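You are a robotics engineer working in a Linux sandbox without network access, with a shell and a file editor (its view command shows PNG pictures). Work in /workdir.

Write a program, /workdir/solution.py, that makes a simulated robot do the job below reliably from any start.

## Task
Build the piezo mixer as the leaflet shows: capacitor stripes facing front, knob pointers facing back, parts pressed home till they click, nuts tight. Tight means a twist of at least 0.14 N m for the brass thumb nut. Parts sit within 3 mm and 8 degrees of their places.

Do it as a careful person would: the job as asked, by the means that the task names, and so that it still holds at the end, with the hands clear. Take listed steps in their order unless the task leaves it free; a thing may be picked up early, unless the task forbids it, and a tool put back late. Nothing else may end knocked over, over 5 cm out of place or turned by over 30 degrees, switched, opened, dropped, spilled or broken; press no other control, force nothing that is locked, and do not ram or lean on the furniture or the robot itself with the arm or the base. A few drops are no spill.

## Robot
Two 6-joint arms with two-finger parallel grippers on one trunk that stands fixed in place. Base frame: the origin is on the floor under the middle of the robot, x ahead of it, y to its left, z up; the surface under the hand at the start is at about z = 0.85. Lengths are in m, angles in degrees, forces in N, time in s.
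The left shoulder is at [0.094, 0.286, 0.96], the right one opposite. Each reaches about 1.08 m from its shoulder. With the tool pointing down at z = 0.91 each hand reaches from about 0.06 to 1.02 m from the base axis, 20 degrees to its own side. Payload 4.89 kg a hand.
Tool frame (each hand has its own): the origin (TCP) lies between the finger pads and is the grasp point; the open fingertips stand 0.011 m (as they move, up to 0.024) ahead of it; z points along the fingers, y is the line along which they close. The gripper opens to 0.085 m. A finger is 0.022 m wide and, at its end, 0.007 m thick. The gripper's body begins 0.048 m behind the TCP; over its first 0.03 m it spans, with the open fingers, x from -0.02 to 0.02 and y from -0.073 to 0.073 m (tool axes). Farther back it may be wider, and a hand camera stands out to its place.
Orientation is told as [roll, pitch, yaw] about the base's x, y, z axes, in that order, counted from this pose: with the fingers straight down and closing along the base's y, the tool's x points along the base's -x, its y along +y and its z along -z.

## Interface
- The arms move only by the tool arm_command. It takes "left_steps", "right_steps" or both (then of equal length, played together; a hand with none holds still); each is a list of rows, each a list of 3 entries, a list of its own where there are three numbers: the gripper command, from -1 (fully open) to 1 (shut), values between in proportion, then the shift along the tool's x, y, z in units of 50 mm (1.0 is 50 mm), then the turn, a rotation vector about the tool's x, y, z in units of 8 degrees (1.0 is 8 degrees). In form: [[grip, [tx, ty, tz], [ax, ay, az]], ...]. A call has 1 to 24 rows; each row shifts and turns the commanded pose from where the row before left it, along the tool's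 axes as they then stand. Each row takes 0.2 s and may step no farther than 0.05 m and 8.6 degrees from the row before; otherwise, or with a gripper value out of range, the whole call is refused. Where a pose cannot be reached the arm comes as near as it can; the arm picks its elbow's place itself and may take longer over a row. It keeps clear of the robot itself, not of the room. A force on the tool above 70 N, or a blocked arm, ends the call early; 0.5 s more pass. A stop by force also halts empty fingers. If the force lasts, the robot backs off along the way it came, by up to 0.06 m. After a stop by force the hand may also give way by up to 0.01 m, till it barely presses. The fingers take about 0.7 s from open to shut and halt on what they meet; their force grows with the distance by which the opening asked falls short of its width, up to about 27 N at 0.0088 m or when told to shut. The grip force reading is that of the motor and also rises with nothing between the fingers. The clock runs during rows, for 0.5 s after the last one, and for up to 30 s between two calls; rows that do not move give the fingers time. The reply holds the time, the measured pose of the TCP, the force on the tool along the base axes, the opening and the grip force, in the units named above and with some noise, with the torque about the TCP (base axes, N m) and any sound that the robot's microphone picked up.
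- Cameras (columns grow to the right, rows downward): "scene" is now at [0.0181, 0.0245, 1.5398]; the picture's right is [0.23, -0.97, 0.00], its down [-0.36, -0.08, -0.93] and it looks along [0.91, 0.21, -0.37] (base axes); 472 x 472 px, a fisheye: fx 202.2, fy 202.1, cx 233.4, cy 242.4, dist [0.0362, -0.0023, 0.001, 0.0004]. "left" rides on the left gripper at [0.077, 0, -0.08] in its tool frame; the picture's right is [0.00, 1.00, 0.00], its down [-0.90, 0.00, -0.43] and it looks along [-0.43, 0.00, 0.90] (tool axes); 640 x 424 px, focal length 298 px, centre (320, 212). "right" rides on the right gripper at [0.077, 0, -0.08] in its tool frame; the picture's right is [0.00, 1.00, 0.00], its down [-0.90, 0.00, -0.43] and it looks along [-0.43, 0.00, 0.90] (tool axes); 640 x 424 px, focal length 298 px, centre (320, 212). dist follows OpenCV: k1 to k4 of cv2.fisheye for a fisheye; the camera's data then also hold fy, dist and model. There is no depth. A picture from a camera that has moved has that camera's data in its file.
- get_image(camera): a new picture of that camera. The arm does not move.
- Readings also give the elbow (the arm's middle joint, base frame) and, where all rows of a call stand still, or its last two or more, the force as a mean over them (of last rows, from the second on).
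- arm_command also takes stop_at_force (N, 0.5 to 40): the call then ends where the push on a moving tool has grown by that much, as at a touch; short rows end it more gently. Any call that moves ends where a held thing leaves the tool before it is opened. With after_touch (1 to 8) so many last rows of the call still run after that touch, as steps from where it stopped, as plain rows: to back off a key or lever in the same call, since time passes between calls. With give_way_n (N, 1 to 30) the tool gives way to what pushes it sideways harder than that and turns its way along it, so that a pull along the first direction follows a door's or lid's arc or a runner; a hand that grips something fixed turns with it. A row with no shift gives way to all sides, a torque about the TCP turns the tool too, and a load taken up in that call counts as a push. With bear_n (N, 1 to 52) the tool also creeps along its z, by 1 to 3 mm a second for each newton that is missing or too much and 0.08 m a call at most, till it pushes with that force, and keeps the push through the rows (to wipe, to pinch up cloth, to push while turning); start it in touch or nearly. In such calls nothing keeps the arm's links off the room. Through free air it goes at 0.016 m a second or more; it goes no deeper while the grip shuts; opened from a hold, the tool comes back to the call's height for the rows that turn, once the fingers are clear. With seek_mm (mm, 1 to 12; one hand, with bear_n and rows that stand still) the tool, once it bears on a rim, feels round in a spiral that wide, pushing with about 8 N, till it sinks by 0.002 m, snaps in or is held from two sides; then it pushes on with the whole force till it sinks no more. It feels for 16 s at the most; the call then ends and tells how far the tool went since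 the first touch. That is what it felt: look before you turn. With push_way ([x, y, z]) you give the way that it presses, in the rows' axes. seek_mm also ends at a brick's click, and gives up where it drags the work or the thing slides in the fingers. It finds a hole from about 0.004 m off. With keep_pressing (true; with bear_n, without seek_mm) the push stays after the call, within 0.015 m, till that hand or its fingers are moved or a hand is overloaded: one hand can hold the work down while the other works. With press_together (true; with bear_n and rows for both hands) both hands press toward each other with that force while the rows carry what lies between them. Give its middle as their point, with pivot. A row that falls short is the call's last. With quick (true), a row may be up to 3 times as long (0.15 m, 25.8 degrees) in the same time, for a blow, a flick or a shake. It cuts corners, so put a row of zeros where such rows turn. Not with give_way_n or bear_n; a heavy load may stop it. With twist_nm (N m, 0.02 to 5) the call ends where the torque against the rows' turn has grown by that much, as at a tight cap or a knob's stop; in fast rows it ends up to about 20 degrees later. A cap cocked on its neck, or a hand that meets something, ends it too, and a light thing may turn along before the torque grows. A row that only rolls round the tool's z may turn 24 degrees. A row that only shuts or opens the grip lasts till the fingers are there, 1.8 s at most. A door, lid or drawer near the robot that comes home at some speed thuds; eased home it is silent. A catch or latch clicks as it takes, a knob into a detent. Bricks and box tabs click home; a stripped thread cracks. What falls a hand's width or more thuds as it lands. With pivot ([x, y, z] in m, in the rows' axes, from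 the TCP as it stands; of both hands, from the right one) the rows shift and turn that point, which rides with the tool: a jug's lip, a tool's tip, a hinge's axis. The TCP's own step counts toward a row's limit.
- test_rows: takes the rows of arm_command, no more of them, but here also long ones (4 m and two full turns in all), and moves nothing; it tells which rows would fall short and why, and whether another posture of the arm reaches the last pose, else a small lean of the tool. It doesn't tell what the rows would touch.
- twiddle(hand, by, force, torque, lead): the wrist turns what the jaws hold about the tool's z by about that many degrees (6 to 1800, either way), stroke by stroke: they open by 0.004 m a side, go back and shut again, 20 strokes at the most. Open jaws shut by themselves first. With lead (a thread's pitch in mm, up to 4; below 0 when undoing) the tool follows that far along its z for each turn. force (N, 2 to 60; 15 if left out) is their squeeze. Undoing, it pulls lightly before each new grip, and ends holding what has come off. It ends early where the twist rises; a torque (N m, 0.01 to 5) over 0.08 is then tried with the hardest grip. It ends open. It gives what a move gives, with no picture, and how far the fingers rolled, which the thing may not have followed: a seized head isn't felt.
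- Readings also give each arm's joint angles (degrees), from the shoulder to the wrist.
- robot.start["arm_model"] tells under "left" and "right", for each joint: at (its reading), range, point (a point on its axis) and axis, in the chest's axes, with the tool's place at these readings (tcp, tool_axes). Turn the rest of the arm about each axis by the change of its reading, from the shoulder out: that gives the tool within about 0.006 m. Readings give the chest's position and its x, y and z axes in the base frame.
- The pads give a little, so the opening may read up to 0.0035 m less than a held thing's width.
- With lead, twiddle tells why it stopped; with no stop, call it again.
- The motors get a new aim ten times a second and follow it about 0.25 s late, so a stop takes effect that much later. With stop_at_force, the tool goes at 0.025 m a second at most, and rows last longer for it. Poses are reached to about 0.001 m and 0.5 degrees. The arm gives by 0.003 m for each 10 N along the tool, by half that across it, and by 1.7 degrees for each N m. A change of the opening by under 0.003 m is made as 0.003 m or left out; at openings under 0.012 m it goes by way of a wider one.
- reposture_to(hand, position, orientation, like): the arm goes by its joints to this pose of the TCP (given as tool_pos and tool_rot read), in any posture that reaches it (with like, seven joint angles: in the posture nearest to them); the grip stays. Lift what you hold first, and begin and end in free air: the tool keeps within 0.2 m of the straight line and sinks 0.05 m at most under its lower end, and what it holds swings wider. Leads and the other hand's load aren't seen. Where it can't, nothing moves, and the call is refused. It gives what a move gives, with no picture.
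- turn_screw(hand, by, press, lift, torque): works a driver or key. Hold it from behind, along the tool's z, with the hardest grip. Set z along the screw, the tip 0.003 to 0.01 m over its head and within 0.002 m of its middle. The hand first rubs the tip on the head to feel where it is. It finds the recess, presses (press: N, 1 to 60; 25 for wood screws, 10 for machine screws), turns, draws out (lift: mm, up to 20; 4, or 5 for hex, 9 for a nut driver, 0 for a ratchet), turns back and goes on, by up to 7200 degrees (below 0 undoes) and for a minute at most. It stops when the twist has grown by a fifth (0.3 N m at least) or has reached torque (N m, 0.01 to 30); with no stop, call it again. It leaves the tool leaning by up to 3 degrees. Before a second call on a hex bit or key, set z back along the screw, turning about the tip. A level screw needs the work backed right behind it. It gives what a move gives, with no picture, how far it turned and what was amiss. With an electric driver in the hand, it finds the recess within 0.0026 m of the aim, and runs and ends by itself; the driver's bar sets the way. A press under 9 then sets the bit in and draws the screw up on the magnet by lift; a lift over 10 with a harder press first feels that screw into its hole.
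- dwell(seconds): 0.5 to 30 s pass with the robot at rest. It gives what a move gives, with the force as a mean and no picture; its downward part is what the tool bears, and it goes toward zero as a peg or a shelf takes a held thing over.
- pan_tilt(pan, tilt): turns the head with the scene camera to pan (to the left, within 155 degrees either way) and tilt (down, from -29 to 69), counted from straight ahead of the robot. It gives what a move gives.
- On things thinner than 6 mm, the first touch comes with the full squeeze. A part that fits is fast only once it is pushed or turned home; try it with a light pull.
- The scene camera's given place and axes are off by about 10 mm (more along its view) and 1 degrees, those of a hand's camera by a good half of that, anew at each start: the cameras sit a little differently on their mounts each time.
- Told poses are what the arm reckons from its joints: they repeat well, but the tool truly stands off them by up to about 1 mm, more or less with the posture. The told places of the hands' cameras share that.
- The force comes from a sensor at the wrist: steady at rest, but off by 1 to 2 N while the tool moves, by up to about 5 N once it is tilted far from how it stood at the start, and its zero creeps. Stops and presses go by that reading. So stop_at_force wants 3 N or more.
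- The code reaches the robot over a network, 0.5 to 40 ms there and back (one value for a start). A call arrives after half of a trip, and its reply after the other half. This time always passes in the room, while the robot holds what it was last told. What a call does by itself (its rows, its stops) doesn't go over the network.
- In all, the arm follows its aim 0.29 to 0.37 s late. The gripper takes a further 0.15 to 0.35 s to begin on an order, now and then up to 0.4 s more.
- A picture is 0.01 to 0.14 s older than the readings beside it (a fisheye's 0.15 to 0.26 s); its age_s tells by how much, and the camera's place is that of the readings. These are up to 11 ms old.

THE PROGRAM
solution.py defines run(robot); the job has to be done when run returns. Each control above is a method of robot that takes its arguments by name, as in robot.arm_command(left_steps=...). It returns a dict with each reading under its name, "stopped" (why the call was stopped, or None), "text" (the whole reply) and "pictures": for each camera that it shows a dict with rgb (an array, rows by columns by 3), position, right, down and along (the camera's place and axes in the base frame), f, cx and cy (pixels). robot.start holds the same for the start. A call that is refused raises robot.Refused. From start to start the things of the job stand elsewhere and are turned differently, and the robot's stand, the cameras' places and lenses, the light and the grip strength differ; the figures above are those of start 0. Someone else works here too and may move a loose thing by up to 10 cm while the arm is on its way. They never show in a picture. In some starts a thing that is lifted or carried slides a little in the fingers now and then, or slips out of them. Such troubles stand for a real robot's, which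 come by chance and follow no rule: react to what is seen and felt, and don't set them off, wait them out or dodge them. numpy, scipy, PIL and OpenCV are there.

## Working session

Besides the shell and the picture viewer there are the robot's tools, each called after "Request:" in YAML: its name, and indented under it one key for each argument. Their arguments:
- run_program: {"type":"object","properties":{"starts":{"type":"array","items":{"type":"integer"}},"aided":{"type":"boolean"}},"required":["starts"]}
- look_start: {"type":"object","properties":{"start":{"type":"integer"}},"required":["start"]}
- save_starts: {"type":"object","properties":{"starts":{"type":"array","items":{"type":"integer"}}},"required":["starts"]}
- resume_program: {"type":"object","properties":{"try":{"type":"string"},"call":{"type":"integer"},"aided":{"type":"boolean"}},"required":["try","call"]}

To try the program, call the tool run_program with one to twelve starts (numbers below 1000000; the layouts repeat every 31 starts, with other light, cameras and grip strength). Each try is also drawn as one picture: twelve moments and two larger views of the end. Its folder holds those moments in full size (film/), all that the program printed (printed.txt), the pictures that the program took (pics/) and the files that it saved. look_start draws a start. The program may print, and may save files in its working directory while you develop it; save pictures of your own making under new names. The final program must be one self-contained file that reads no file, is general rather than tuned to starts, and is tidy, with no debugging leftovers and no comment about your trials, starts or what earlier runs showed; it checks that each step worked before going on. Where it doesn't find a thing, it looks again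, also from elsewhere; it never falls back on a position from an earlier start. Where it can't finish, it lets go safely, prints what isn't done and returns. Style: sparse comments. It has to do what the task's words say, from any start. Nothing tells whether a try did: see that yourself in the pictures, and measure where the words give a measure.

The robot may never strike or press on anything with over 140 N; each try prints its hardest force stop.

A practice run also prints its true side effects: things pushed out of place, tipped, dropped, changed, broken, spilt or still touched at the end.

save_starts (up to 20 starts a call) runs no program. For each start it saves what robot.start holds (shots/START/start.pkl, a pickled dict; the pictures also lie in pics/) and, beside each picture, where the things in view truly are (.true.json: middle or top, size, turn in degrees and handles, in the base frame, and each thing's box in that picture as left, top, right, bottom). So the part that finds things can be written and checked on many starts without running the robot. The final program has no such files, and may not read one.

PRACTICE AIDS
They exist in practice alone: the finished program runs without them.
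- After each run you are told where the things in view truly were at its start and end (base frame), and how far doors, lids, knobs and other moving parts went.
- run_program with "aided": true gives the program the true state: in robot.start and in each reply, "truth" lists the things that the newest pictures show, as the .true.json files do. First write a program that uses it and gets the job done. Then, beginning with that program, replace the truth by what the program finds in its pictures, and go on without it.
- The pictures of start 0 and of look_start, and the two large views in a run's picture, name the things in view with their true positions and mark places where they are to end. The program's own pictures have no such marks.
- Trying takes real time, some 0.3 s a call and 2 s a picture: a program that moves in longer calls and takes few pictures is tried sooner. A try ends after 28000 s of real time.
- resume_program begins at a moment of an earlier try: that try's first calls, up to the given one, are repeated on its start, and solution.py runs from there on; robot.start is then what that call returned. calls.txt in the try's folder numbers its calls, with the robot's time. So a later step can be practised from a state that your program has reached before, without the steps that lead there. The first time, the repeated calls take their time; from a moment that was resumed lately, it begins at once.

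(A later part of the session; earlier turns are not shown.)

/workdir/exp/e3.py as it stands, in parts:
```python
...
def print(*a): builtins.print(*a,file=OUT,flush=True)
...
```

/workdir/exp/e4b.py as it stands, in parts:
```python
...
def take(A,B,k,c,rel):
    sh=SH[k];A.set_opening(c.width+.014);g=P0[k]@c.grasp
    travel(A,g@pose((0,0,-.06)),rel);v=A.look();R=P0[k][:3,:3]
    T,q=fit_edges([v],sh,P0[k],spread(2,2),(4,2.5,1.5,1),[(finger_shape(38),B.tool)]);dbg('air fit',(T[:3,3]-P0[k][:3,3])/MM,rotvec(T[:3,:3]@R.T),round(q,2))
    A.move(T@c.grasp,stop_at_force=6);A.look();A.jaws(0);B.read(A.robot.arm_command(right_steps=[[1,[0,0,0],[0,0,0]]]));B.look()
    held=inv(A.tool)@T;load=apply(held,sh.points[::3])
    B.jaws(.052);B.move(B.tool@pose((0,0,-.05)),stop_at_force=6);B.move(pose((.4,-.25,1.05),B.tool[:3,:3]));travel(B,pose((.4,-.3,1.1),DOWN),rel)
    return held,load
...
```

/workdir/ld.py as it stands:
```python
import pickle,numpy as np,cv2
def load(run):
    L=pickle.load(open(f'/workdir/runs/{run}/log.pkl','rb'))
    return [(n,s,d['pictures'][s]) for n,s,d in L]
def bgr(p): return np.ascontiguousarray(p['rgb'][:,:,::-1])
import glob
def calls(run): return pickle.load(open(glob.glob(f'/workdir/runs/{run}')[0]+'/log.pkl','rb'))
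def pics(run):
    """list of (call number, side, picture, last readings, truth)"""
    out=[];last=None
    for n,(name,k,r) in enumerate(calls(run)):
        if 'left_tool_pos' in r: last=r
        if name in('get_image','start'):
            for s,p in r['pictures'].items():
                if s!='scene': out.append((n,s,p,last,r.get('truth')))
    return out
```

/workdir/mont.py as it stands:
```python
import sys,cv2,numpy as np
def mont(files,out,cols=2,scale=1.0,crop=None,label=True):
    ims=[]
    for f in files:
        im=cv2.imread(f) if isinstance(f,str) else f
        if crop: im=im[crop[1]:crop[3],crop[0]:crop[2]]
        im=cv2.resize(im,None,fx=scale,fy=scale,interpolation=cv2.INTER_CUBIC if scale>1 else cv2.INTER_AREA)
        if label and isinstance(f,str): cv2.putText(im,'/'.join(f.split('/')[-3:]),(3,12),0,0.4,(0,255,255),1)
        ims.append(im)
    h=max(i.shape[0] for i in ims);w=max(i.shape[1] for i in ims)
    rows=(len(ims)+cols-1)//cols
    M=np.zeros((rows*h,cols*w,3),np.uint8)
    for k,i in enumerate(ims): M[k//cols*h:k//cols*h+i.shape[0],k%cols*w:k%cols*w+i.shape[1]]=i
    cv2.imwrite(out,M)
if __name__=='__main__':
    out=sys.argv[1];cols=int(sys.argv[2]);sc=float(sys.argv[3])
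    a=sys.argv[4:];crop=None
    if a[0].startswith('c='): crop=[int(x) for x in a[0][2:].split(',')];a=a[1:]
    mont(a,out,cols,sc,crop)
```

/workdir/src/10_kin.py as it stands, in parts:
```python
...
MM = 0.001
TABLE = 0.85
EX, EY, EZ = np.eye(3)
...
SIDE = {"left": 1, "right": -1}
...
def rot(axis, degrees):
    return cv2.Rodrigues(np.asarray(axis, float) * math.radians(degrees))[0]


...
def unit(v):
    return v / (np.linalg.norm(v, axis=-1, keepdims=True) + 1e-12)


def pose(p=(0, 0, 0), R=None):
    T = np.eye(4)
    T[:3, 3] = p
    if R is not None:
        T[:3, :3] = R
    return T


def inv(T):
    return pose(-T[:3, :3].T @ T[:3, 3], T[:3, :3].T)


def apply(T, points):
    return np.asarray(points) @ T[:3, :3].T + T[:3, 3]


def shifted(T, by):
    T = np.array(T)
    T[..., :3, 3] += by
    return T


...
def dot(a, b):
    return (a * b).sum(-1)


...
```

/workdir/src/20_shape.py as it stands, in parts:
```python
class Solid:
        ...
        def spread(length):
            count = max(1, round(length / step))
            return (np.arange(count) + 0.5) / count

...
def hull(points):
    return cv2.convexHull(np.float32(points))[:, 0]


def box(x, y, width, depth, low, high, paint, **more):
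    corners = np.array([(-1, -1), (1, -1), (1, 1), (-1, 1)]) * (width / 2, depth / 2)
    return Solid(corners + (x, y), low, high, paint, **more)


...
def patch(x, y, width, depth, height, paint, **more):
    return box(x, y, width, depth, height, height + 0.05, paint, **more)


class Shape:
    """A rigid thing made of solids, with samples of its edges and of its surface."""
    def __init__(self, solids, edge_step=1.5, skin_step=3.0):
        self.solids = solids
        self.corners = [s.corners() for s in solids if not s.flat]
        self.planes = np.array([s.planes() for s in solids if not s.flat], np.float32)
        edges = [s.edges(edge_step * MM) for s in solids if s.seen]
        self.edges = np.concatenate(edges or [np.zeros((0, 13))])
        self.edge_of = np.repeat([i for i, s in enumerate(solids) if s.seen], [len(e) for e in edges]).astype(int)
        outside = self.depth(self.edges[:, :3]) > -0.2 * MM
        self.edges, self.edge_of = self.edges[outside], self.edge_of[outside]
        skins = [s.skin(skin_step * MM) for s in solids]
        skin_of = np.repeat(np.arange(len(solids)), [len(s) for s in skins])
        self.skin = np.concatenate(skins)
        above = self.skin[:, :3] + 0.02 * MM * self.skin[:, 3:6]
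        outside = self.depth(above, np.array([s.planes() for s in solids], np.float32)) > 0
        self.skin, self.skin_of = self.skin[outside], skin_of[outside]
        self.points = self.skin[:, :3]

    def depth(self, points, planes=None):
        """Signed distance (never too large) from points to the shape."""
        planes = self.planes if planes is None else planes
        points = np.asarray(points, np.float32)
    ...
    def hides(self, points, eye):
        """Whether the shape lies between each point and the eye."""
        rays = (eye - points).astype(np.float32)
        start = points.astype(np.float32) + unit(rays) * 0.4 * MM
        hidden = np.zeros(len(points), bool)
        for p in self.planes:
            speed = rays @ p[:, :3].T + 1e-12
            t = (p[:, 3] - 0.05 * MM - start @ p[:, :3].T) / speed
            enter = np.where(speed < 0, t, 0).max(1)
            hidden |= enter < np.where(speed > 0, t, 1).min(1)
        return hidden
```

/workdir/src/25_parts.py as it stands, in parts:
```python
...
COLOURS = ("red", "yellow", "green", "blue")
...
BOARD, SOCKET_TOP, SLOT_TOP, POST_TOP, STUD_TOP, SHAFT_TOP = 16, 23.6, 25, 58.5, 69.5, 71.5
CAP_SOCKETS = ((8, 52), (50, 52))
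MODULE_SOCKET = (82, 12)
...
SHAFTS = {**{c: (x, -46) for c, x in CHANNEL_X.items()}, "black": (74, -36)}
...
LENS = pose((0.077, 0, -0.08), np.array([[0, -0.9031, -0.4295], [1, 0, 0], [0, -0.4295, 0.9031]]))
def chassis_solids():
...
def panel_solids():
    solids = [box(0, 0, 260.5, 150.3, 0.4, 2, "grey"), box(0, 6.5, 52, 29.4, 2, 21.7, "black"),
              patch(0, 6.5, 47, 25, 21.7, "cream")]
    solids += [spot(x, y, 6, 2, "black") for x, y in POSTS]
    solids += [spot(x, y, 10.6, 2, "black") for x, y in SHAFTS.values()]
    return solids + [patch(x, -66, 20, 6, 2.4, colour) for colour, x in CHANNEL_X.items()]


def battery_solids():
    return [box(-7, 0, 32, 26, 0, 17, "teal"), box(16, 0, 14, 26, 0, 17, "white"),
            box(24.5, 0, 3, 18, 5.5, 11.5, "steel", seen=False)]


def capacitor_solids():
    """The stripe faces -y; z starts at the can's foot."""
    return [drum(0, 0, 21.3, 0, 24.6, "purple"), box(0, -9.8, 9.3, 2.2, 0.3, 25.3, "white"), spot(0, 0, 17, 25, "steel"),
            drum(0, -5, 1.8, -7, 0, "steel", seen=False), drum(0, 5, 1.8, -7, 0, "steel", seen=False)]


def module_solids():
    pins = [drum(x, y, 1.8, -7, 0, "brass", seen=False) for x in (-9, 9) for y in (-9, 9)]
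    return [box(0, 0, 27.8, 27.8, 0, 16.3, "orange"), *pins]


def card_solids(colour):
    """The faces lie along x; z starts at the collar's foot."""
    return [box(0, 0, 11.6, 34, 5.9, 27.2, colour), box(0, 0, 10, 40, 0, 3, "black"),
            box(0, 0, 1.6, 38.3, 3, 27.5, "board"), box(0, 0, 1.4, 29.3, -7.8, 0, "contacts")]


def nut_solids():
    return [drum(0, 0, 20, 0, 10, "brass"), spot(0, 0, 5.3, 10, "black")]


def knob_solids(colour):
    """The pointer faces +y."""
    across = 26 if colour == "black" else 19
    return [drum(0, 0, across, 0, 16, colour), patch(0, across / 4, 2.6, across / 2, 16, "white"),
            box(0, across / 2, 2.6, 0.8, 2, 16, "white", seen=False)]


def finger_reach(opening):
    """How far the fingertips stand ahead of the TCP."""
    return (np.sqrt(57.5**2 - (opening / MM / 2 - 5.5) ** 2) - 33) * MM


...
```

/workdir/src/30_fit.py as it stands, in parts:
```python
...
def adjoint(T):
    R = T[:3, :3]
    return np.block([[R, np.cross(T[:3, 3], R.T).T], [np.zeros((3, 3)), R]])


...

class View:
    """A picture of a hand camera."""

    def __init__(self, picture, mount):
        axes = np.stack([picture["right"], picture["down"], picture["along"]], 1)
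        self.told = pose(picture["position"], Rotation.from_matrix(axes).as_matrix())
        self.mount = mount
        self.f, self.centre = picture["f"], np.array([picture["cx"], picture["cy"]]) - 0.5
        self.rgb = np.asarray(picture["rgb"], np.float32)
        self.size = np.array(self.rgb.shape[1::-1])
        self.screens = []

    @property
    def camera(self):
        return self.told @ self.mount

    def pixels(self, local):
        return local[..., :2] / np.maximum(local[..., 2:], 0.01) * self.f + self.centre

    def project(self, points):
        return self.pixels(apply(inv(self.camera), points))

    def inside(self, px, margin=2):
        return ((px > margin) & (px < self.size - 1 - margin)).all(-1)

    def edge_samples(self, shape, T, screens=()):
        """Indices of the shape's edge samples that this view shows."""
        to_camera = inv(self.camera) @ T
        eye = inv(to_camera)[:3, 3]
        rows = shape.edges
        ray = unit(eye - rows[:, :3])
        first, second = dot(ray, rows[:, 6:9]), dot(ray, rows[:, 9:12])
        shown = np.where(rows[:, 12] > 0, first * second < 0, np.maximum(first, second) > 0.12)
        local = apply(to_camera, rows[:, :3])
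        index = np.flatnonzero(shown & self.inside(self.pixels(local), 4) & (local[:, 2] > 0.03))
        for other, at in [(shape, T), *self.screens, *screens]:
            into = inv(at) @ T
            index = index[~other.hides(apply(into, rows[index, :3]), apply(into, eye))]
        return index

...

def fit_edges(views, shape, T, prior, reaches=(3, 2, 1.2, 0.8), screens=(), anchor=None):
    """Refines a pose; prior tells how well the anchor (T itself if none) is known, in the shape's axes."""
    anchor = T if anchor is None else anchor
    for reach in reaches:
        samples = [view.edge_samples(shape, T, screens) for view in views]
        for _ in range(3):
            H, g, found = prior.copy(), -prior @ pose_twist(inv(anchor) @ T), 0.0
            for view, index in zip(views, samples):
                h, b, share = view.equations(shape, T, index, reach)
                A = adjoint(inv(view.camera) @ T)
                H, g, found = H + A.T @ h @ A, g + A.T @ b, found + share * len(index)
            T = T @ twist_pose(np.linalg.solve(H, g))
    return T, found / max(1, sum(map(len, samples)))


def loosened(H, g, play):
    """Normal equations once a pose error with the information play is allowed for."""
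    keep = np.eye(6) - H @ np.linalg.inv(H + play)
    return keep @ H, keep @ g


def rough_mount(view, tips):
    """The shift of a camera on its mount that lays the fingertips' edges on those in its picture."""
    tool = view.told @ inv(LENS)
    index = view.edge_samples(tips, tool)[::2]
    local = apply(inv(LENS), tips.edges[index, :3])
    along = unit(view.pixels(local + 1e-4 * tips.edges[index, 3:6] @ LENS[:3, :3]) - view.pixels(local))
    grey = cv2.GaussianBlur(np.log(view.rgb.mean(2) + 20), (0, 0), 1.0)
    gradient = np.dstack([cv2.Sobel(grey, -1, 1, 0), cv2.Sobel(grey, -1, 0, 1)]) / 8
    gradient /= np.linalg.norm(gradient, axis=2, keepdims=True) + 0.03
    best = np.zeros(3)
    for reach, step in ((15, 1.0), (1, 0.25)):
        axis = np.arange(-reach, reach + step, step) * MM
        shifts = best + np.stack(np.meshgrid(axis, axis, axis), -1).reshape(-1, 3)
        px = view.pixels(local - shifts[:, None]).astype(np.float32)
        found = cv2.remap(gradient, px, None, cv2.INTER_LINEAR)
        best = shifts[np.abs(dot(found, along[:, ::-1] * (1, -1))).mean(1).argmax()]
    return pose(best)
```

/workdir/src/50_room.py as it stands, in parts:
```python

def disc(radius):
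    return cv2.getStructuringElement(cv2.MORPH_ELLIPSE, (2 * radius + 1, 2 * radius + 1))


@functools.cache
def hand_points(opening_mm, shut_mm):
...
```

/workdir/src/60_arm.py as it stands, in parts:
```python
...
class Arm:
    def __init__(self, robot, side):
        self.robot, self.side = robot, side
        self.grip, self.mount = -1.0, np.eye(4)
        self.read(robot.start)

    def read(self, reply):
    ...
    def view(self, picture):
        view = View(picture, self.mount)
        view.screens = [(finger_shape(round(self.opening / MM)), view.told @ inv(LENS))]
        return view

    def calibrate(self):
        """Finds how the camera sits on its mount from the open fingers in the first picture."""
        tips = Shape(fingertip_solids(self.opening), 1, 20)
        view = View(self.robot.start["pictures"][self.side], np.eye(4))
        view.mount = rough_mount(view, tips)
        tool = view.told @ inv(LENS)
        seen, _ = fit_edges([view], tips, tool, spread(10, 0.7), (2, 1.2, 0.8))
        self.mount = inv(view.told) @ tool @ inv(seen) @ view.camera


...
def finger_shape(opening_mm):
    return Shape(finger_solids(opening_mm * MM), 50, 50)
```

View /workdir/tmp/a.png

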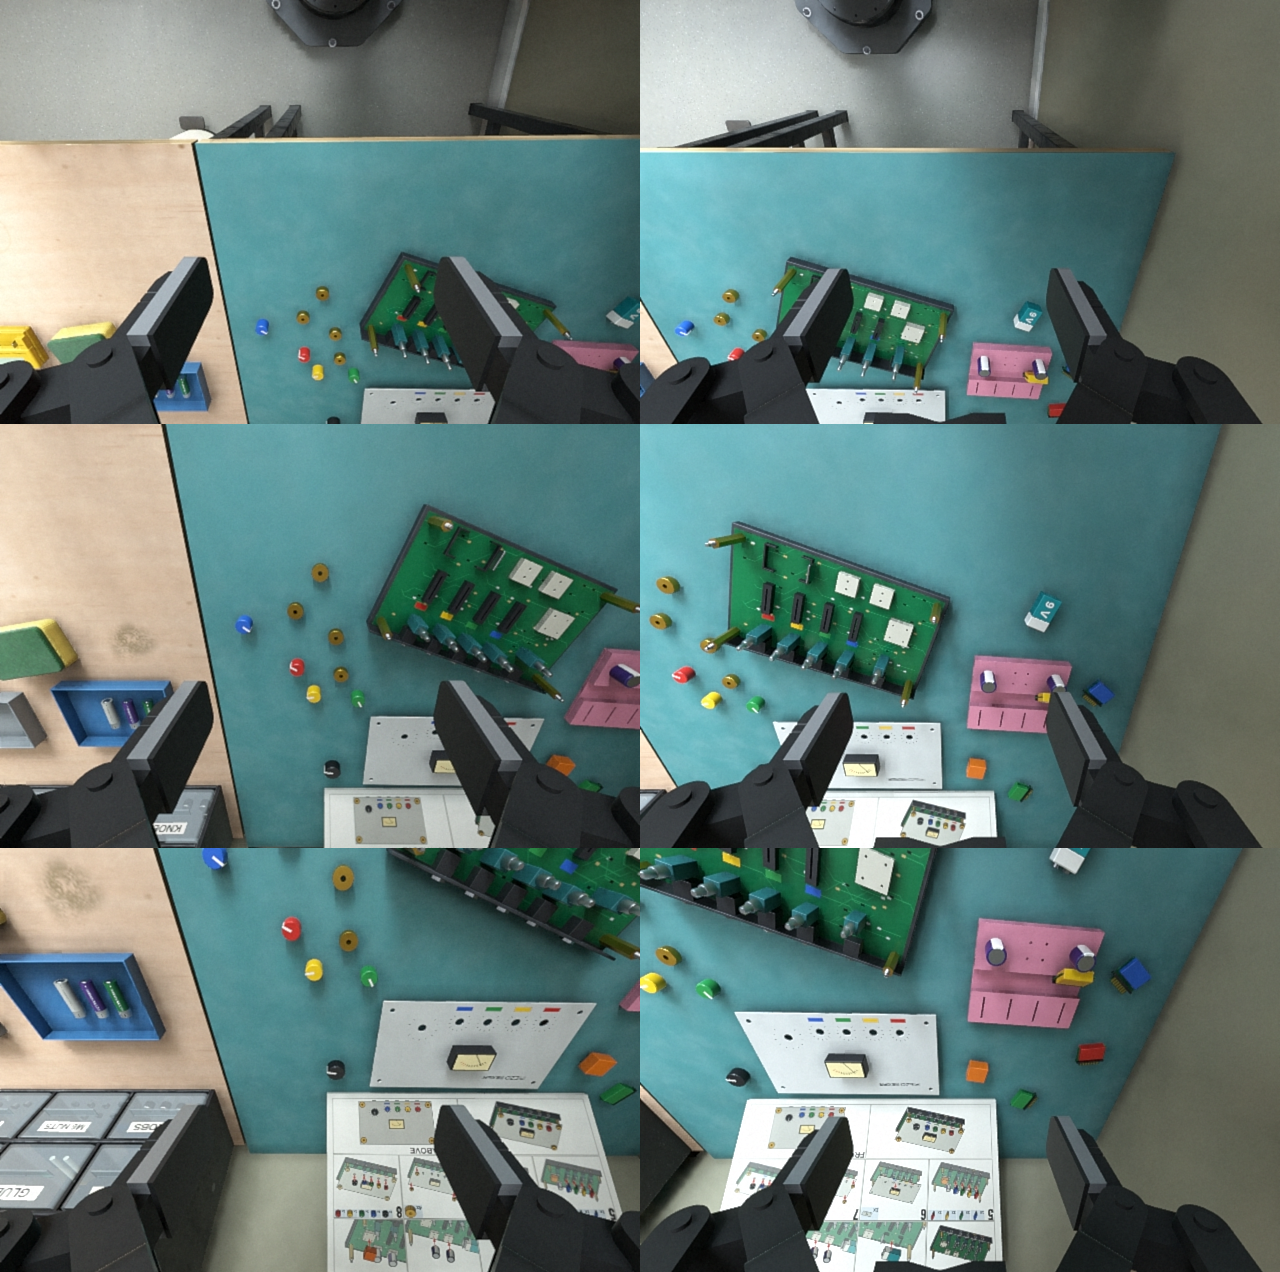

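```bash
cd /workdir && python - <<'E'
import re
s=open('src/30_fit.py').read()
a=s.index('class View:');b=s.index('    @property\n    def camera')
s=s[:a]+'''class View:
    """A picture of a hand camera."""

    def __init__(self, picture, mount, tint=None):
        axes = np.stack([picture["right"], picture["down"], picture["along"]], 1)
        self.told = pose(picture["position"], Rotation.from_matrix(axes).as_matrix())
        self.mount = mount
        self.f, self.centre = picture["f"], np.array([picture["cx"], picture["cy"]]) - 0.5
        self.rgb = np.asarray(picture["rgb"], np.float32)
        self.size = np.array(self.rgb.shape[1::-1])
        self.tint = mat_tint(self.rgb) if tint is None else tint
        self.code = colour_codes(self.rgb, self.tint)
        self.hands, self.known = [], []

'''+s[b:]
s=s.replace('''    def edge_samples(self, shape, T, screens=()):''','''    def expect(self, known):
        """Draws known things into the view: they hide what lies lower, and explain their own colours."""
        self.known = self.hands + known
        self.cover = np.full(self.code.shape, TABLE - 0.01, np.float32)
        self.paint = np.full(self.code.shape, PAINT["mat"], np.uint8)
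        solids = [(apply(T, corners), solid.paint) for shape, T in self.known
                  for solid, corners in zip(shape.solids, shape.all_corners)]
        for corners, paint in sorted(solids, key=lambda s: s[0][:, 2].max()):
            outline = np.rint(hull(np.clip(self.project(corners), -5000, 5000))).astype(np.int32)
            cv2.fillConvexPoly(self.cover, outline, corners[:, 2].max() - 3 * MM)
            cv2.fillConvexPoly(self.paint, outline, PAINT[paint])
        ground = GROUND[self.paint, self.code]
        self.ground = np.where(cv2.dilate(self.cover, disc(2)) > TABLE, cv2.dilate(ground, disc(2)), ground)

    def evidence(self, shape, poses):
        """For each pose: the log odds of the shape's colours, summed over its pixels, and how many of these show."""
        poses = np.float32(poses).reshape(-1, 4, 4)
        skin, to_camera = np.float32(shape.skin), np.float32(inv(self.camera)) @ poses
        turn = to_camera[:, :3, :3].transpose(0, 2, 1)
        local = skin[:, :3] @ turn + to_camera[:, None, :3, 3]
        depth = np.maximum(local[..., 2], 0.01)
        area = np.maximum(-np.einsum("npk,npk->np", skin[:, 3:6] @ turn, local), 0) * skin[:, 6] * self.f**2 / depth**3
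        u, v = ((local[..., k] / depth * self.f + (self.centre[k] + 0.5)).astype(np.int32) for k in (0, 1))
        shown = (u >= 0) & (u < self.size[0]) & (v >= 0) & (v < self.size[1])
        pixel = (v * self.size[0] + u) * shown
        area *= shown & (poses[:, 2, :3] @ skin[:, :3].T + poses[:, 2, 3:] > self.cover.take(pixel))
        odds = LIKELIHOOD.take(shape.paints * LIKELIHOOD.shape[1] + self.code.take(pixel)) - self.ground.take(pixel)
        return (np.clip(odds, -2, 2) * area).sum(1), area.sum(1)

    def edge_samples(self, shape, T):''')
s=s.replace('''        for other, at in [(shape, T), *self.screens, *screens]:
            into = inv(at) @ T
            index = index[~other.hides(apply(into, rows[index, :3]), apply(into, eye))]
''','''        for other, at in [(shape, T), *self.known]:
            into = inv(at) @ T
            index = index[~other.hides(apply(into, rows[index, :3]), apply(into, eye))]
''')
s=s.replace('reaches=(3, 2, 1.2, 0.8), screens=(), anchor=None','reaches=(3, 2, 1.2, 0.8), anchor=None').replace('view.edge_samples(shape, T, screens)','view.edge_samples(shape, T)')
a=s.index('def loosened');b=s.index('def rough_mount');s=s[:a]+s[b:]
open('src/30_fit.py','w').write(s)
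s=open('src/20_shape.py').read()
s=s.replace('''        self.corners = [s.corners() for s in solids if not s.flat]
''','''        self.all_corners = [s.corners() for s in solids]
        self.corners = [c for s, c in zip(solids, self.all_corners) if not s.flat]
''').replace('''        self.skin, self.skin_of = self.skin[outside], skin_of[outside]
''','''        self.skin, self.paints = self.skin[outside], np.array([PAINT[s.paint] for s in solids])[skin_of[outside]]
''').replace('''        hidden = np.zeros(len(points), bool)
        for p in self.planes:
''','''        hidden = np.zeros(len(points), bool)
        aside = np.linalg.norm(np.cross(unit(rays), self.middle - points), axis=1)
        for p in self.planes if (aside < self.radius).any() else ():
''').replace('''        self.points = self.skin[:, :3]
''','''        self.points = self.skin[:, :3]
        self.outer = np.concatenate(self.corners)
        self.middle = (self.outer.min(0) + self.outer.max(0)) / 2
        self.radius = np.linalg.norm(self.outer - self.middle, axis=1).max()
''')
open('src/20_shape.py','w').write(s)
s=open('src/50_room.py').read()
a=s.index('def disc');b=s.index('@functools.cache');s=s[:a]+s[b:]
open('src/50_room.py','w').write(s)
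s=open('src/60_arm.py').read()
s=s.replace('''        view = View(picture, self.mount)
        view.screens = [(finger_shape(round(self.opening / MM)), view.told @ inv(LENS))]
''','''        view = View(picture, self.mount, self.tint)
        view.hands, self.tint = [(finger_shape(round(self.opening / MM)), view.told @ inv(LENS))], view.tint
''').replace('self.grip, self.mount = -1.0, np.eye(4)','self.grip, self.mount, self.tint = -1.0, np.eye(4), None').replace('View(self.robot.start["pictures"][self.side], np.eye(4))','View(self.robot.start["pictures"][self.side], np.eye(4), np.ones(3))')
open('src/60_arm.py','w').write(s)
E
cat > src/15_colour.py <<'E'


# Colours relative to the mat's: redness, blueness and log brightness, then the lower triangle of their spread.
PAINTS = {
    "mat": (0, 0, 0, 0.02, 0, 0.02, 0, 0, 0.2),
}
PAINT = {name: index for index, name in enumerate("mat pad paper black board red yellow green blue white steel brass teal purple orange grey cream contacts pink".split())}
BIN_LOW, BIN_STEP, BINS = np.float32([-0.7, -0.7, -2.4]), np.float32([0.0175, 0.0175, 0.15]), (96, 80, 28)


def likelihoods():
    """Log likelihoods of colour codes: for each paint, and for a pixel that probably shows that paint."""
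    centres = BIN_LOW + BIN_STEP * (np.indices(BINS, np.float32).reshape(3, -1).T + 0.5)
    rows = []
    for numbers in PAINTS.values():
        root = np.zeros((3, 3))
        root[np.tril_indices(3)] = numbers[3:]
        distance = (((centres - numbers[:3]) @ np.linalg.inv(root).T) ** 2).sum(1)
        rows.append(0.075 / root.diagonal().prod() * (1 + distance / 4) ** -3.5)
    rows = np.float32(rows)
    return np.log(rows), np.log(0.8 * rows + 0.1 * rows.mean(0) + 0.01)


LIKELIHOOD, GROUND = likelihoods()


def disc(radius):
    return cv2.getStructuringElement(cv2.MORPH_ELLIPSE, (2 * radius + 1, 2 * radius + 1))


def mat_tint(rgb):
    """The mat's colour, with green as 1, in a picture that shows much of it."""
    rgb = rgb[rgb[..., 1] > 35] + 1
    ratio = rgb / rgb[:, 1:2]
    ratio = ratio[(np.abs(np.log(ratio) - (-0.5, 0, 0)) < 0.27).all(1)]
    return np.median(ratio, 0) if len(ratio) > 1000 else np.float32([0.6, 1, 1])


def colour_features(rgb, tint):
    """Each pixel's colour relative to that of the mat around it."""
    rgb = cv2.GaussianBlur(rgb, (0, 0), 0.6) / np.float32(tint)
    total = rgb.sum(2) + 25
    chroma, level = (rgb[..., ::2] - rgb[..., 1:2]) / total[..., None], np.log(total)
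    mat = cv2.erode(np.float32(np.abs(chroma).max(2) < 0.04), disc(2))
    small = cv2.resize(np.dstack([mat * level, mat]), None, fx=0.125, fy=0.125, interpolation=cv2.INTER_AREA)
    near = cv2.GaussianBlur(small, (0, 0), 4) + 0.05 * cv2.GaussianBlur(small, (0, 0), 16)
    near += 0.01 * small.mean((0, 1)) + np.float32([1e-4 * level.mean(), 1e-4])
    return np.dstack([chroma, level - cv2.resize(near[..., 0] / near[..., 1], level.shape[::-1])])


def colour_codes(rgb, tint):
    bins = ((colour_features(rgb, tint) - BIN_LOW) / BIN_STEP).astype(np.int32)
    return np.ravel_multi_index(np.moveaxis(bins, 2, 0), BINS, mode="clip").astype(np.int32)
E
cat >> dev.py <<'E'
class Stub:
    def __init__(s,start): s.start=start
def views_of(run,skip_start=True):
    """[(call number, side, View, readings, truth)] with calibrated mounts"""
    C=calls(run);arms={h:Arm(Stub(C[0][2]),h) for h in SIDE}
    for a in arms.values(): a.calibrate()
    out=[]
    for n,s,p,last,t in pics(run):
        if n==0 and skip_start: continue
        arms[s].read(last);v=arms[s].view(p);v.known=list(v.hands);out.append((n,s,v,last,t))
    return out
def true_pose(t,shape):
    n=t['name'];R=rot(EZ,t['yaw'])
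    if 'card' in n:
        if abs(t['tilt']-90)>1: return None
        R=R@np.array([EZ,EY,-EX]).T
    elif t['tilt']>1: return None
    return pose(np.array(t['centre'])-R@shape.middle,R)
def solids_for(n):
    w=n.split()
    return (chassis_solids() if 'chassis' in n else panel_solids() if 'panel' in n else battery_solids() if 'battery' in n else capacitor_solids() if 'capac' in n else module_solids() if 'module' in n else card_solids(w[0]) if 'card' in n else nut_solids() if 'nut' in n else knob_solids('black' if 'black' in n else w[0]) if 'knob' in n else None)
def all_truth(run):
    T={}
    for name,k,r in calls(run):
        for t in r.get('truth') or []: T.setdefault((t['name'],*np.round(np.array(t['centre'][:2])/.008)),t)
    return list(T.values())
E
cat > tmp/boot.py <<'E'
from dev import *
S={k:[] for k in PAINT};SH={}
for s in range(12):
    run=f'008_start{s}';V=[v for _,_,v,_,_ in views_of(run)];items=[]
    for t in all_truth(run):
        n=t['name']
        if solids_for(n) is None: continue
        if n not in SH: SH[n]=Shape(solids_for(n),2,4 if 'mixer' in n else 2)
        T=true_pose(t,SH[n])
        if T is not None: items.append((SH[n],T))
    for v in V:
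        F=colour_features(v.rgb,v.tint)
        for sh,T in items:
            T2,q=fit_edges([v],sh,T,spread([1,1,1],[.5,.5,.5]),(2,1.2))
            P=apply(T2,sh.points);eye=v.camera[:3,3];ok=(dot(unit(eye-P),sh.skin[:,3:6]@T2[:3,:3].T)>.3)&v.inside(v.project(P))
            for o,at in [(sh,T2)]+v.hands+[items[0]]*(sh is not items[0][0]): ok[ok]&=~o.hides(apply(inv(at),P[ok]),apply(inv(at),eye))
            px=np.rint(v.project(P[ok])).astype(int)
            for k,i in PAINT.items(): m=px[sh.paints[ok]==i];S[k].append(F[m[:,1],m[:,0]][::1+len(m)//300])
        f=F[::8,::8].reshape(-1,3);S['mat'].append(f[np.abs(f[:,:2]).max(1)<.06][::5])
        S['pink'].append(f[(f[:,0]>.25)&(f[:,1]>.02)&(f[:,1]<.15)&(f[:,2]>0)]);S['pad'].append(F[340:400:4,100:150:4].reshape(-1,3))
    print(s,V[0].tint,V[3].tint)
S['paper']=S['grey']
pickle.dump({k:np.concatenate(v) for k,v in S.items()},open('tmp/cols.pkl','wb'))
E
cat > fitcol.py <<'E'
import pickle,numpy as np,re
S=pickle.load(open('/workdir/tmp/cols.pkl','rb'));out=[]
for k,X in S.items():
    X=X.astype(float);m=np.median(X,0);C=np.diag((1.4*np.median(abs(X-m),0))**2+1e-5)
    for i in range(30):
        d=np.einsum('ij,jk,ik->i',X-m,np.linalg.inv(C),X-m);w=7/(4+d);m=w@X/w.sum();C=((X-m).T*w)@(X-m)/len(X)
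    L=np.linalg.cholesky(C*1.2+np.diag([.012,.012,.12])**2)
    out.append(f'    "{k}": ({", ".join(f"{round(x,3)+0:g}" for x in np.r_[m,L[np.tril_indices(3)]])}),\n');print(len(X),out[-1],end='')
s=open('/workdir/src/15_colour.py').read()
s=re.sub(r'PAINTS = \{\n.*?\n\}\nPAINT = .*?\n','PAINTS = {\n'+''.join(out)+'}\nPAINT = {name: index for index, name in enumerate(PAINTS)}\n',s,1,re.S)
open('/workdir/src/15_colour.py','w').write(s)
E
export PYTHONPATH=/workdir:$PYTHONPATH; time python tmp/boot.py && python fitcol.py
```

```text
0 [0.58 1.   0.99] [0.62 1.   0.94]
1 [0.58 1.   1.03] [0.6  1.   0.99]
2 [0.6  1.   0.98] [0.61 1.   0.99]
3 [0.56 1.   1.12] [0.57 1.   1.08]
4 [0.58 1.   1.08] [0.63 1.   1.04]
5 [0.58 1.   1.05] [0.6  1.   1.03]
6 [0.59 1.   1.06] [0.61 1.   1.03]
7 [0.6  1.   1.02] [0.6  1.   1.03]
8 [0.54 1.   1.11] [0.61 1.   0.96]
9 [0.6  1.   1.04] [0.61 1.   1.02]
10 [0.6  1.   1.03] [0.63 1.   0.99]
11 [0.56 1.   1.07] [0.61 1.   0.98]
23444     "mat": (-0.001, 0.001, 0.005, 0.015, 0, 0.013, 0.002, 0.004, 0.132),
14040     "pad": (0.136, 0.002, -0.569, 0.023, -0.002, 0.017, 0.219, 0.114, 0.422),
17840     "paper": (0.159, -0.008, 0.666, 0.013, -0.001, 0.013, -0.002, 0.006, 0.151),
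35374     "black": (0.088, -0.017, -0.568, 0.076, 0, 0.046, 0.176, 0.037, 0.379),
21520     "board": (-0.131, -0.135, -0.475, 0.104, 0.03, 0.031, 0.112, -0.015, 0.245),
13430     "red": (0.511, -0.015, 0.014, 0.093, -0.004, 0.014, 0.01, -0.004, 0.199),
17188     "yellow": (0.262, -0.214, 0.387, 0.037, -0.037, 0.029, 0.073, 0.045, 0.186),
17341     "green": (-0.159, -0.184, -0.21, 0.054, 0.03, 0.029, 0.109, -0.062, 0.174),
13832     "blue": (-0.036, 0.209, -0.04, 0.032, -0.02, 0.036, 0.075, 0.041, 0.156),
20633     "white": (0.163, -0.015, 0.662, 0.023, 0, 0.018, 0.073, 0.055, 0.223),
13615     "steel": (0.118, -0.011, 0.088, 0.057, 0.001, 0.022, 0.244, 0.034, 0.267),
28018     "brass": (0.213, -0.148, -0.129, 0.081, -0.017, 0.041, 0.214, 0.141, 0.219),
16672     "teal": (-0.11, 0.004, -0.272, 0.09, -0.003, 0.022, 0.203, 0.164, 0.393),
11206     "purple": (0.194, 0.053, 0.03, 0.049, 0.044, 0.071, -0.136, -0.191, 0.236),
5787     "orange": (0.417, -0.128, 0.246, 0.047, -0.021, 0.015, 0.059, 0.004, 0.185),
17840     "grey": (0.159, -0.008, 0.666, 0.013, -0.001, 0.013, -0.002, 0.006, 0.151),
3126     "cream": (0.195, -0.063, 0.773, 0.016, -0.005, 0.015, 0.007, -0.004, 0.155),
7753     "contacts": (0.127, -0.106, -0.233, 0.071, -0.019, 0.027, 0.112, 0.026, 0.2),
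4749     "pink": (0.31, 0.031, 0.479, 0.016, 0, 0.012, -0.015, -0.011, 0.175),
real	0m32.173s
user	0m28.936s
sys	0m4.221s
/workdir/fitcol.py:10: DeprecationWarning: 'count' is passed as positional argument
  s=re.sub(r'PAINTS = \{\n.*?\n\}\nPAINT = .*?\n','PAINTS = {\n'+''.join(out)+'}\nPAINT = {name: index for index, name in enumerate(PAINTS)}\n',s,1,re.S)
```

```bash
cd /workdir && sed -i 's/"purple": (.*/"purple": (0.22, 0.22, -0.4, 0.05, 0, 0.06, 0, 0, 0.3),/' src/15_colour.py && sed -i "s/,s,1,re.S)/,s,count=1,flags=re.S)/" fitcol.py && python - <<'E'
s=open('src/25_parts.py').read()
s=s.replace('''def finger_reach(opening):''','''def rack_solids():
    slits = [patch(x, 42, 2, 30, RACK_TOP, "black") for x in (-48, -16, 16, 48)]
    return [box(0, 0, 136, 124, 0, 3, "pink"), box(0, -35, 136, 54, 3, RACK_TOP, "pink"),
            box(0, 42, 136, 40, 3, RACK_TOP, "pink"), *slits]


def finger_reach(opening):''').replace('''CAP_SOCKETS =''','''RACK_TOP = 14
CAP_SOCKETS =''')
open('src/25_parts.py','w').write(s)
E
cat > src/40_find.py <<'E'


RANDOM = np.random.default_rng(0)


class Form:
    """What a kind of thing looks like, and how it can lie."""

    def __init__(self, solids, paint, step, rests=(), round_about_z=False):
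        self.shape, self.sketch = Shape(solids, min(2, step / 2), step / 2), Shape(solids, 99, step)
        self.paint, self.spin, self.rests = PAINT[paint], float(round_about_z), [np.eye(3), *rests]
        self.middle, self.radius = self.shape.middle, self.shape.radius
        self.area = self.sketch.skin[self.sketch.paints == self.paint, 6].sum() / 3

    def lowest(self, poses):
        return (poses[..., 2, :3] @ self.shape.outer.T).min(-1) + poses[..., 2, 3]

    def at(self, centres, turns):
        poses = np.tile(np.eye(4), (len(turns), 1, 1))
        poses[:, :3, :3], poses[:, :3, 3] = turns, centres - turns @ self.middle
        return poses

    def lying(self, point, rests, step):
        """Poses on the table at a point, at every so many degrees."""
        poses = self.at(point, np.array([rot(EZ, yaw) @ rest for rest in rests for yaw in range(0, 360, step)]))
        return shifted(poses, (TABLE - self.lowest(poses))[:, None] * EZ)

    def settled(self, T):
        """The pose set level if it nearly is, and whether the thing then rests on something known."""
        up = T[2, :3]
        level = max([*np.eye(3), *-np.eye(3), self.spin * unit(up * (1, 1, 0))], key=up.dot)
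        if level @ up < math.cos(math.radians(6)):
            return T, False
        T = self.at(apply(T, self.middle), (T[:3, :3] @ Rotation.align_vectors(up, level)[0].as_matrix())[None])[0]
        drops = [self.lowest(T) - TABLE]
        if self.spin and level[2] > 0.9:
            drops.append(T[2, 3] - TABLE - RACK_TOP * MM)
        drop = min(drops, key=abs)
        return (shifted(T, -drop * EZ), True) if abs(drop) < 3 * MM else (T, False)


def evidence(views, shape, poses):
    return sum(np.array(view.evidence(shape, poses)) for view in views)


def likeness(views, form, T):
    """The mean log odds of a thing's pixels, from -2 to 2, and their number."""
    odds, area = evidence(views, form.shape, T)[:, 0]
    return odds / (area + 20), area


def climb(views, form, shape, seeds, play, axes=np.eye(3), brood=240):
    """The pose that best explains the colours; play is a first step: mm and degrees along axes, then spin."""
    poses, value = seeds, evidence(views, shape, seeds)[0]
    for keep, scale in ((24, 1), (16, 0.8), (10, 0.6), (6, 0.4), (3, 0.3), (2, 0.2), (1, 0.12), (1, 0.07)):
        best = np.argsort(-value)[:keep]
        poses, value = poses[best], value[best]
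        parents = np.repeat(poses, brood // keep, 0)
        noise = RANDOM.standard_normal((len(parents), 7)) * play * scale
        turn, spin = (Rotation.from_rotvec(v, degrees=True).as_matrix() for v in (noise[:, 3:6] @ axes.T, noise[:, 6:] * EZ))
        centres = parents[:, :3, :3] @ form.middle + parents[:, :3, 3] + MM * noise[:, :3] @ axes.T
        children = form.at(centres, turn @ parents[:, :3, :3] @ spin)
        if play[2]:
            children = shifted(children, np.maximum(TABLE - form.lowest(children), 0)[:, None] * EZ)
        values = np.c_[value, evidence(views, shape, children)[0].reshape(len(poses), -1)]
        family = np.concatenate([poses[:, None], children.reshape(len(poses), -1, 4, 4)], 1)
        poses, value = family[np.arange(len(poses)), values.argmax(1)], values.max(1)
    return poses[0], value[0]


def information(form, T, play, axes=np.eye(3)):
    """A play as climb takes it, as an information matrix in the thing's axes."""
    into = adjoint(inv(T) @ pose(apply(T, form.middle), axes))
    covariance = into @ np.linalg.inv(spread(np.maximum(play[:3], 0.05), np.maximum(play[3:6], 0.03))) @ into.T
    covariance[5, 5] += math.radians(play[6]) ** 2
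    return np.linalg.inv(covariance)


def sightings(views, form):
    """Points where the views show patches of a thing's main colour, the best first."""
    found = []
    for view in views:
        odds = LIKELIHOOD[form.paint].take(view.code) - view.ground
        mask = np.uint8((odds > 1) & (view.cover < TABLE + 0.08) & (view.paint != PAINT["paper"]))
        count, _, stats, centres = cv2.connectedComponentsWithStats(cv2.morphologyEx(mask, cv2.MORPH_OPEN, disc(1)))
        eye = view.camera[:3, 3]
        for area, centre in zip(stats[1:, 4], centres[1:]):
            ray = view.camera[:3, :3] @ np.r_[(centre - view.centre) / view.f, 1]
            height = max(TABLE, view.cover[int(centre[1]), int(centre[0])]) + 0.01
            depth = (eye[2] - height) / max(-ray[2], 0.01)
            share = area * (depth / view.f) ** 2 / form.area
            if 0.12 < share < 3:
                found.append((abs(math.log(share)), eye + depth * ray))
    points = []
    for _, point in sorted(found, key=lambda f: f[0]):
        if all(np.linalg.norm(point - other) > form.radius for other in points):
            points.append(point)
    return points


def pose_near(views, form, point, may_lean):
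    """The likeliest pose of a thing near a point, its evidence, and whether it rests level."""
    step = 0.2 * form.radius / MM
    flat = np.array([step, step, 0, 0, 0, 10, 20 * form.spin])
    seeds = form.lying(point, form.rests, 20)
    T, value = climb(views, form, form.sketch, seeds, flat)
    if may_lean:
        seeds = [T[None], *(shifted(seeds, height * MM * EZ) for height in (7, 15))]
        if form.radius < 0.05:
            seeds.append(form.at(point + RANDOM.normal(0, 3 * MM, (400, 3)), Rotation.random(400, RANDOM).as_matrix()))
        tilt = 0.3 / form.radius
        free = np.array([step, step, 3, tilt, tilt, 10, 20 * form.spin])
        leaning, more = climb(views, form, form.sketch, np.concatenate(seeds), free)
        leaning, more = climb(views, form, form.sketch, leaning[None], free / 2)
        if more > 1.06 * value:
            T, level = form.settled(leaning)
            return T, more, level
    return T, value, True
E
cat > src/45_bench.py <<'E'


class Thing:
    def __init__(self, name, form):
        self.name, self.form = name, form
        self.pose, self.level = None, True
E
cat > tmp/f1.py <<'E'
from dev import *
LY=[rot(EX,90)@rot(EZ,a) for a in range(0,360,60)]
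FORMS={'chassis':Form(chassis_solids(),'board',9),'rack':Form(rack_solids(),'pink',7),'panel':Form(panel_solids(),'grey',8),
 'battery':Form(battery_solids(),'teal',4.5,[rot(EX,90)]),'cap':Form(capacitor_solids(),'purple',3.5,LY+[rot(EX,180)],True),'module':Form(module_solids(),'orange',4.5,[rot(EX,90),rot(EX,180)]),
 'nut':Form(nut_solids(),'brass',3,[rot(EX,90)])}
for c in COLOURS: FORMS[c+' card']=Form(card_solids(c),c,4,[rot(EY,90),rot(EX,180)])
for c in SHAFTS: FORMS[c+' knob']=Form(knob_solids(c),c,3,LY+[rot(EX,180)],True)
if __name__=='__main__':
  print({k:(len(f.sketch.skin),len(f.shape.skin)) for k,f in FORMS.items()})
  V=[v for _,_,v,_,_ in views_of('008_start'+sys.argv[1])];known=[];out=[]
  for group in (['chassis'],['rack'],['panel'],list(FORMS)[3:]):
    t=time.time()
    for v in V: v.expect(known)
    for k in group:
        f=FORMS[k]
        for p in sightings(V,f)[:7]:
            if not(.4<p[0]<1.02 and -.2<p[1]<.6): continue
            t=time.time();W=[v for v in V if v.inside(v.project(p),-20-f.radius*800)]
            T,val,lev=pose_near(W,f,p,k=='panel' or (len(group)>1 and min(s.depth(apply(inv(A),p)) for s,A in known)<.02));l=likeness(W,f,T)
            print(k,p*1000,apply(T,f.middle)*1000,T[2,:3],int(val),round(l[0],2),lev,round(time.time()-t,2))
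            if len(group)==1: known.append((f.shape,T));break
E
time python tmp/f1.py 7
```

```text
{'chassis': (1901, 6888), 'rack': (982, 3520), 'panel': (1395, 5423), 'battery': (254, 1022), 'cap': (276, 937), 'module': (268, 772), 'nut': (131, 526), 'red card': (297, 1244), 'yellow card': (297, 1244), 'green card': (297, 1244), 'blue card': (297, 1244), 'red knob': (169, 703), 'yellow knob': (169, 703), 'green knob': (169, 703), 'blue knob': (169, 703), 'black knob': (329, 1269)}
chassis [658.75 213.9  860.  ] [643.8  167.82 885.75] [0. 0. 1.] 179924 1.5 True 0.81
rack [766.89 403.76 860.  ] [773.72 407.92 857.  ] [0. 0. 1.] 42031 1.43 True 0.44
panel [884.82 161.32 860.  ] [892.98 164.62 876.14] [-0.04  0.12  0.99] 97708 1.51 False 1.23
battery [623.49 435.63 860.  ] [639.75 433.51 858.5 ] [0. 0. 1.] 5316 1.49 True 0.07
cap [737.52 365.3  871.  ] [729.42 362.44 875.02] [ 0.11 -0.76  0.65] 9 -0.23 False 0.24
cap [740.7 452.  871. ] [742.74 461.29 865.18] [ 0.23 -0.77  0.6 ] 430 0.12 False 0.16
module [920.76 351.72 860.  ] [917.81 351.93 861.65] [0. 0. 1.] 2552 1.5 True 0.09
nut [741.54 -11.96 860.  ] [747.48 -11.22 855.  ] [0. 0. 1.] 2345 1.78 True 0.05
nut [600.38 -40.94 860.  ] [601.14 -39.61 855.  ] [0. 0. 1.] 1705 1.67 True 0.04
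nut [682.2  -20.16 860.  ] [686.9 -20.2 855. ] [0. 0. 1.] 1660 1.67 True 0.05
nut [645.46 -71.68 860.  ] [650.68 -70.99 855.  ] [0. 0. 1.] 1475 1.59 True 0.04
nut [776.35 459.91 860.  ] [773.64 449.01 861.79] [0.83 0.41 0.38] 378 0.79 False 0.1
red card [885.1  514.08 860.  ] [883.93 514.99 867.65] [ 0.  0. -1.] 788 0.83 True 0.08
red card [729.41 -67.67 860.  ] [730.89 -69.24 867.65] [ 0.  0. -1.] -1017 -0.36 True 0.1
yellow card [771.55 462.23 860.  ] [764.1  461.91 855.8 ] [-1. -0.  0.] 836 0.8 True 0.3
yellow card [778.16 -45.86 860.  ] [774.08 -48.78 867.65] [ 0.  0. -1.] -811 -0.21 True 0.09
green card [984.07 427.1  860.  ] [991.28 435.09 855.8 ] [-1.  0.  0.] 1959 1.17 True 0.1
green card [785.49  17.15 860.  ] [793.37  10.73 855.8 ] [-1.  0.  0.] -1302 -0.41 True 0.14
blue card [763.09 531.64 860.  ] [772.28 527.22 855.8 ] [-1.  0.  0.] 2136 1.26 True 0.07
blue card [ 661.35 -130.45  860.  ] [ 659.42 -128.81  867.65] [0. 0. 1.] -847 -0.36 True 0.1
red knob [730.85 -72.16 860.  ] [732.02 -72.82 858.  ] [0. 0. 1.] 2094 1.76 True 0.07
red knob [870.66 506.61 860.  ] [883.46 508.72 859.68] [-0.4  -0.92  0.  ] 631 1.79 True 0.05
yellow knob [774.08 -45.48 860.  ] [777.78 -48.81 859.68] [ 0.74 -0.68  0.  ] 2312 1.73 True 0.08
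yellow knob [785.75 465.24 860.  ] [768.3  454.85 866.33] [-0.09 -0.91 -0.4 ] 748 1.09 False 0.17
yellow knob [1004.54 -186.85  860.  ] [1001.06 -201.69  859.57] [-0.95  0.32  0.  ] 173 0.3 True 0.07
green knob [785.49  17.15 860.  ] [786.87  14.13 858.  ] [0. 0. 1.] 2343 1.66 True 0.06
green knob [984.07 427.1  860.  ] [980.   428.34 859.68] [ 0.32 -0.95  0.  ] 1144 1.87 True 0.06
blue knob [ 665.18 -138.43  860.  ] [ 668.19 -139.19  858.  ] [0. 0. 1.] 2214 1.68 True 0.05
blue knob [763.09 531.64 860.  ] [762.51 530.66 858.  ] [-0.  0. -1.] 1209 1.88 True 0.06
black knob [860.88 231.06 888.96] [860.88 231.06 858.  ] [0. 0. 1.] 0 0.0 True 0.14
black knob [934.53 -15.39 860.  ] [937.81 -20.33 858.  ] [0. 0. 1.] 1802 1.71 True 0.11
real	0m8.806s
user	0m11.388s
sys	0m0.635s
```

```bash
cd /workdir && cat > tmp/t.py <<'E'
from dev import *
ims=[]
for s,c in ((7,(.741,.459,.873)),(7,(.734,.363,.873)),(0,(.647,.375,.861)),(9,(.742,.437,.868)),(11,(.613,.437,.868))):
    V=[v for _,_,v,_,_ in views_of(f'008_start{s}')]
    for v in (V[0],V[1],V[3],V[4]):
        u,w=np.rint(v.project(np.array(c))).astype(int);im=np.pad(v.rgb,((300,300),(300,300),(0,0)))[w+265:w+335,u+265:u+335,::-1]
        ims.append(cv2.resize(im.astype('u1'),(245,245),interpolation=cv2.INTER_CUBIC) if im.shape[:2]==(70,70) else np.zeros((245,245,3),'u1'))
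mont(ims,'tmp/a.png',4)
E
python tmp/t.py
```

```text
(no output)
```

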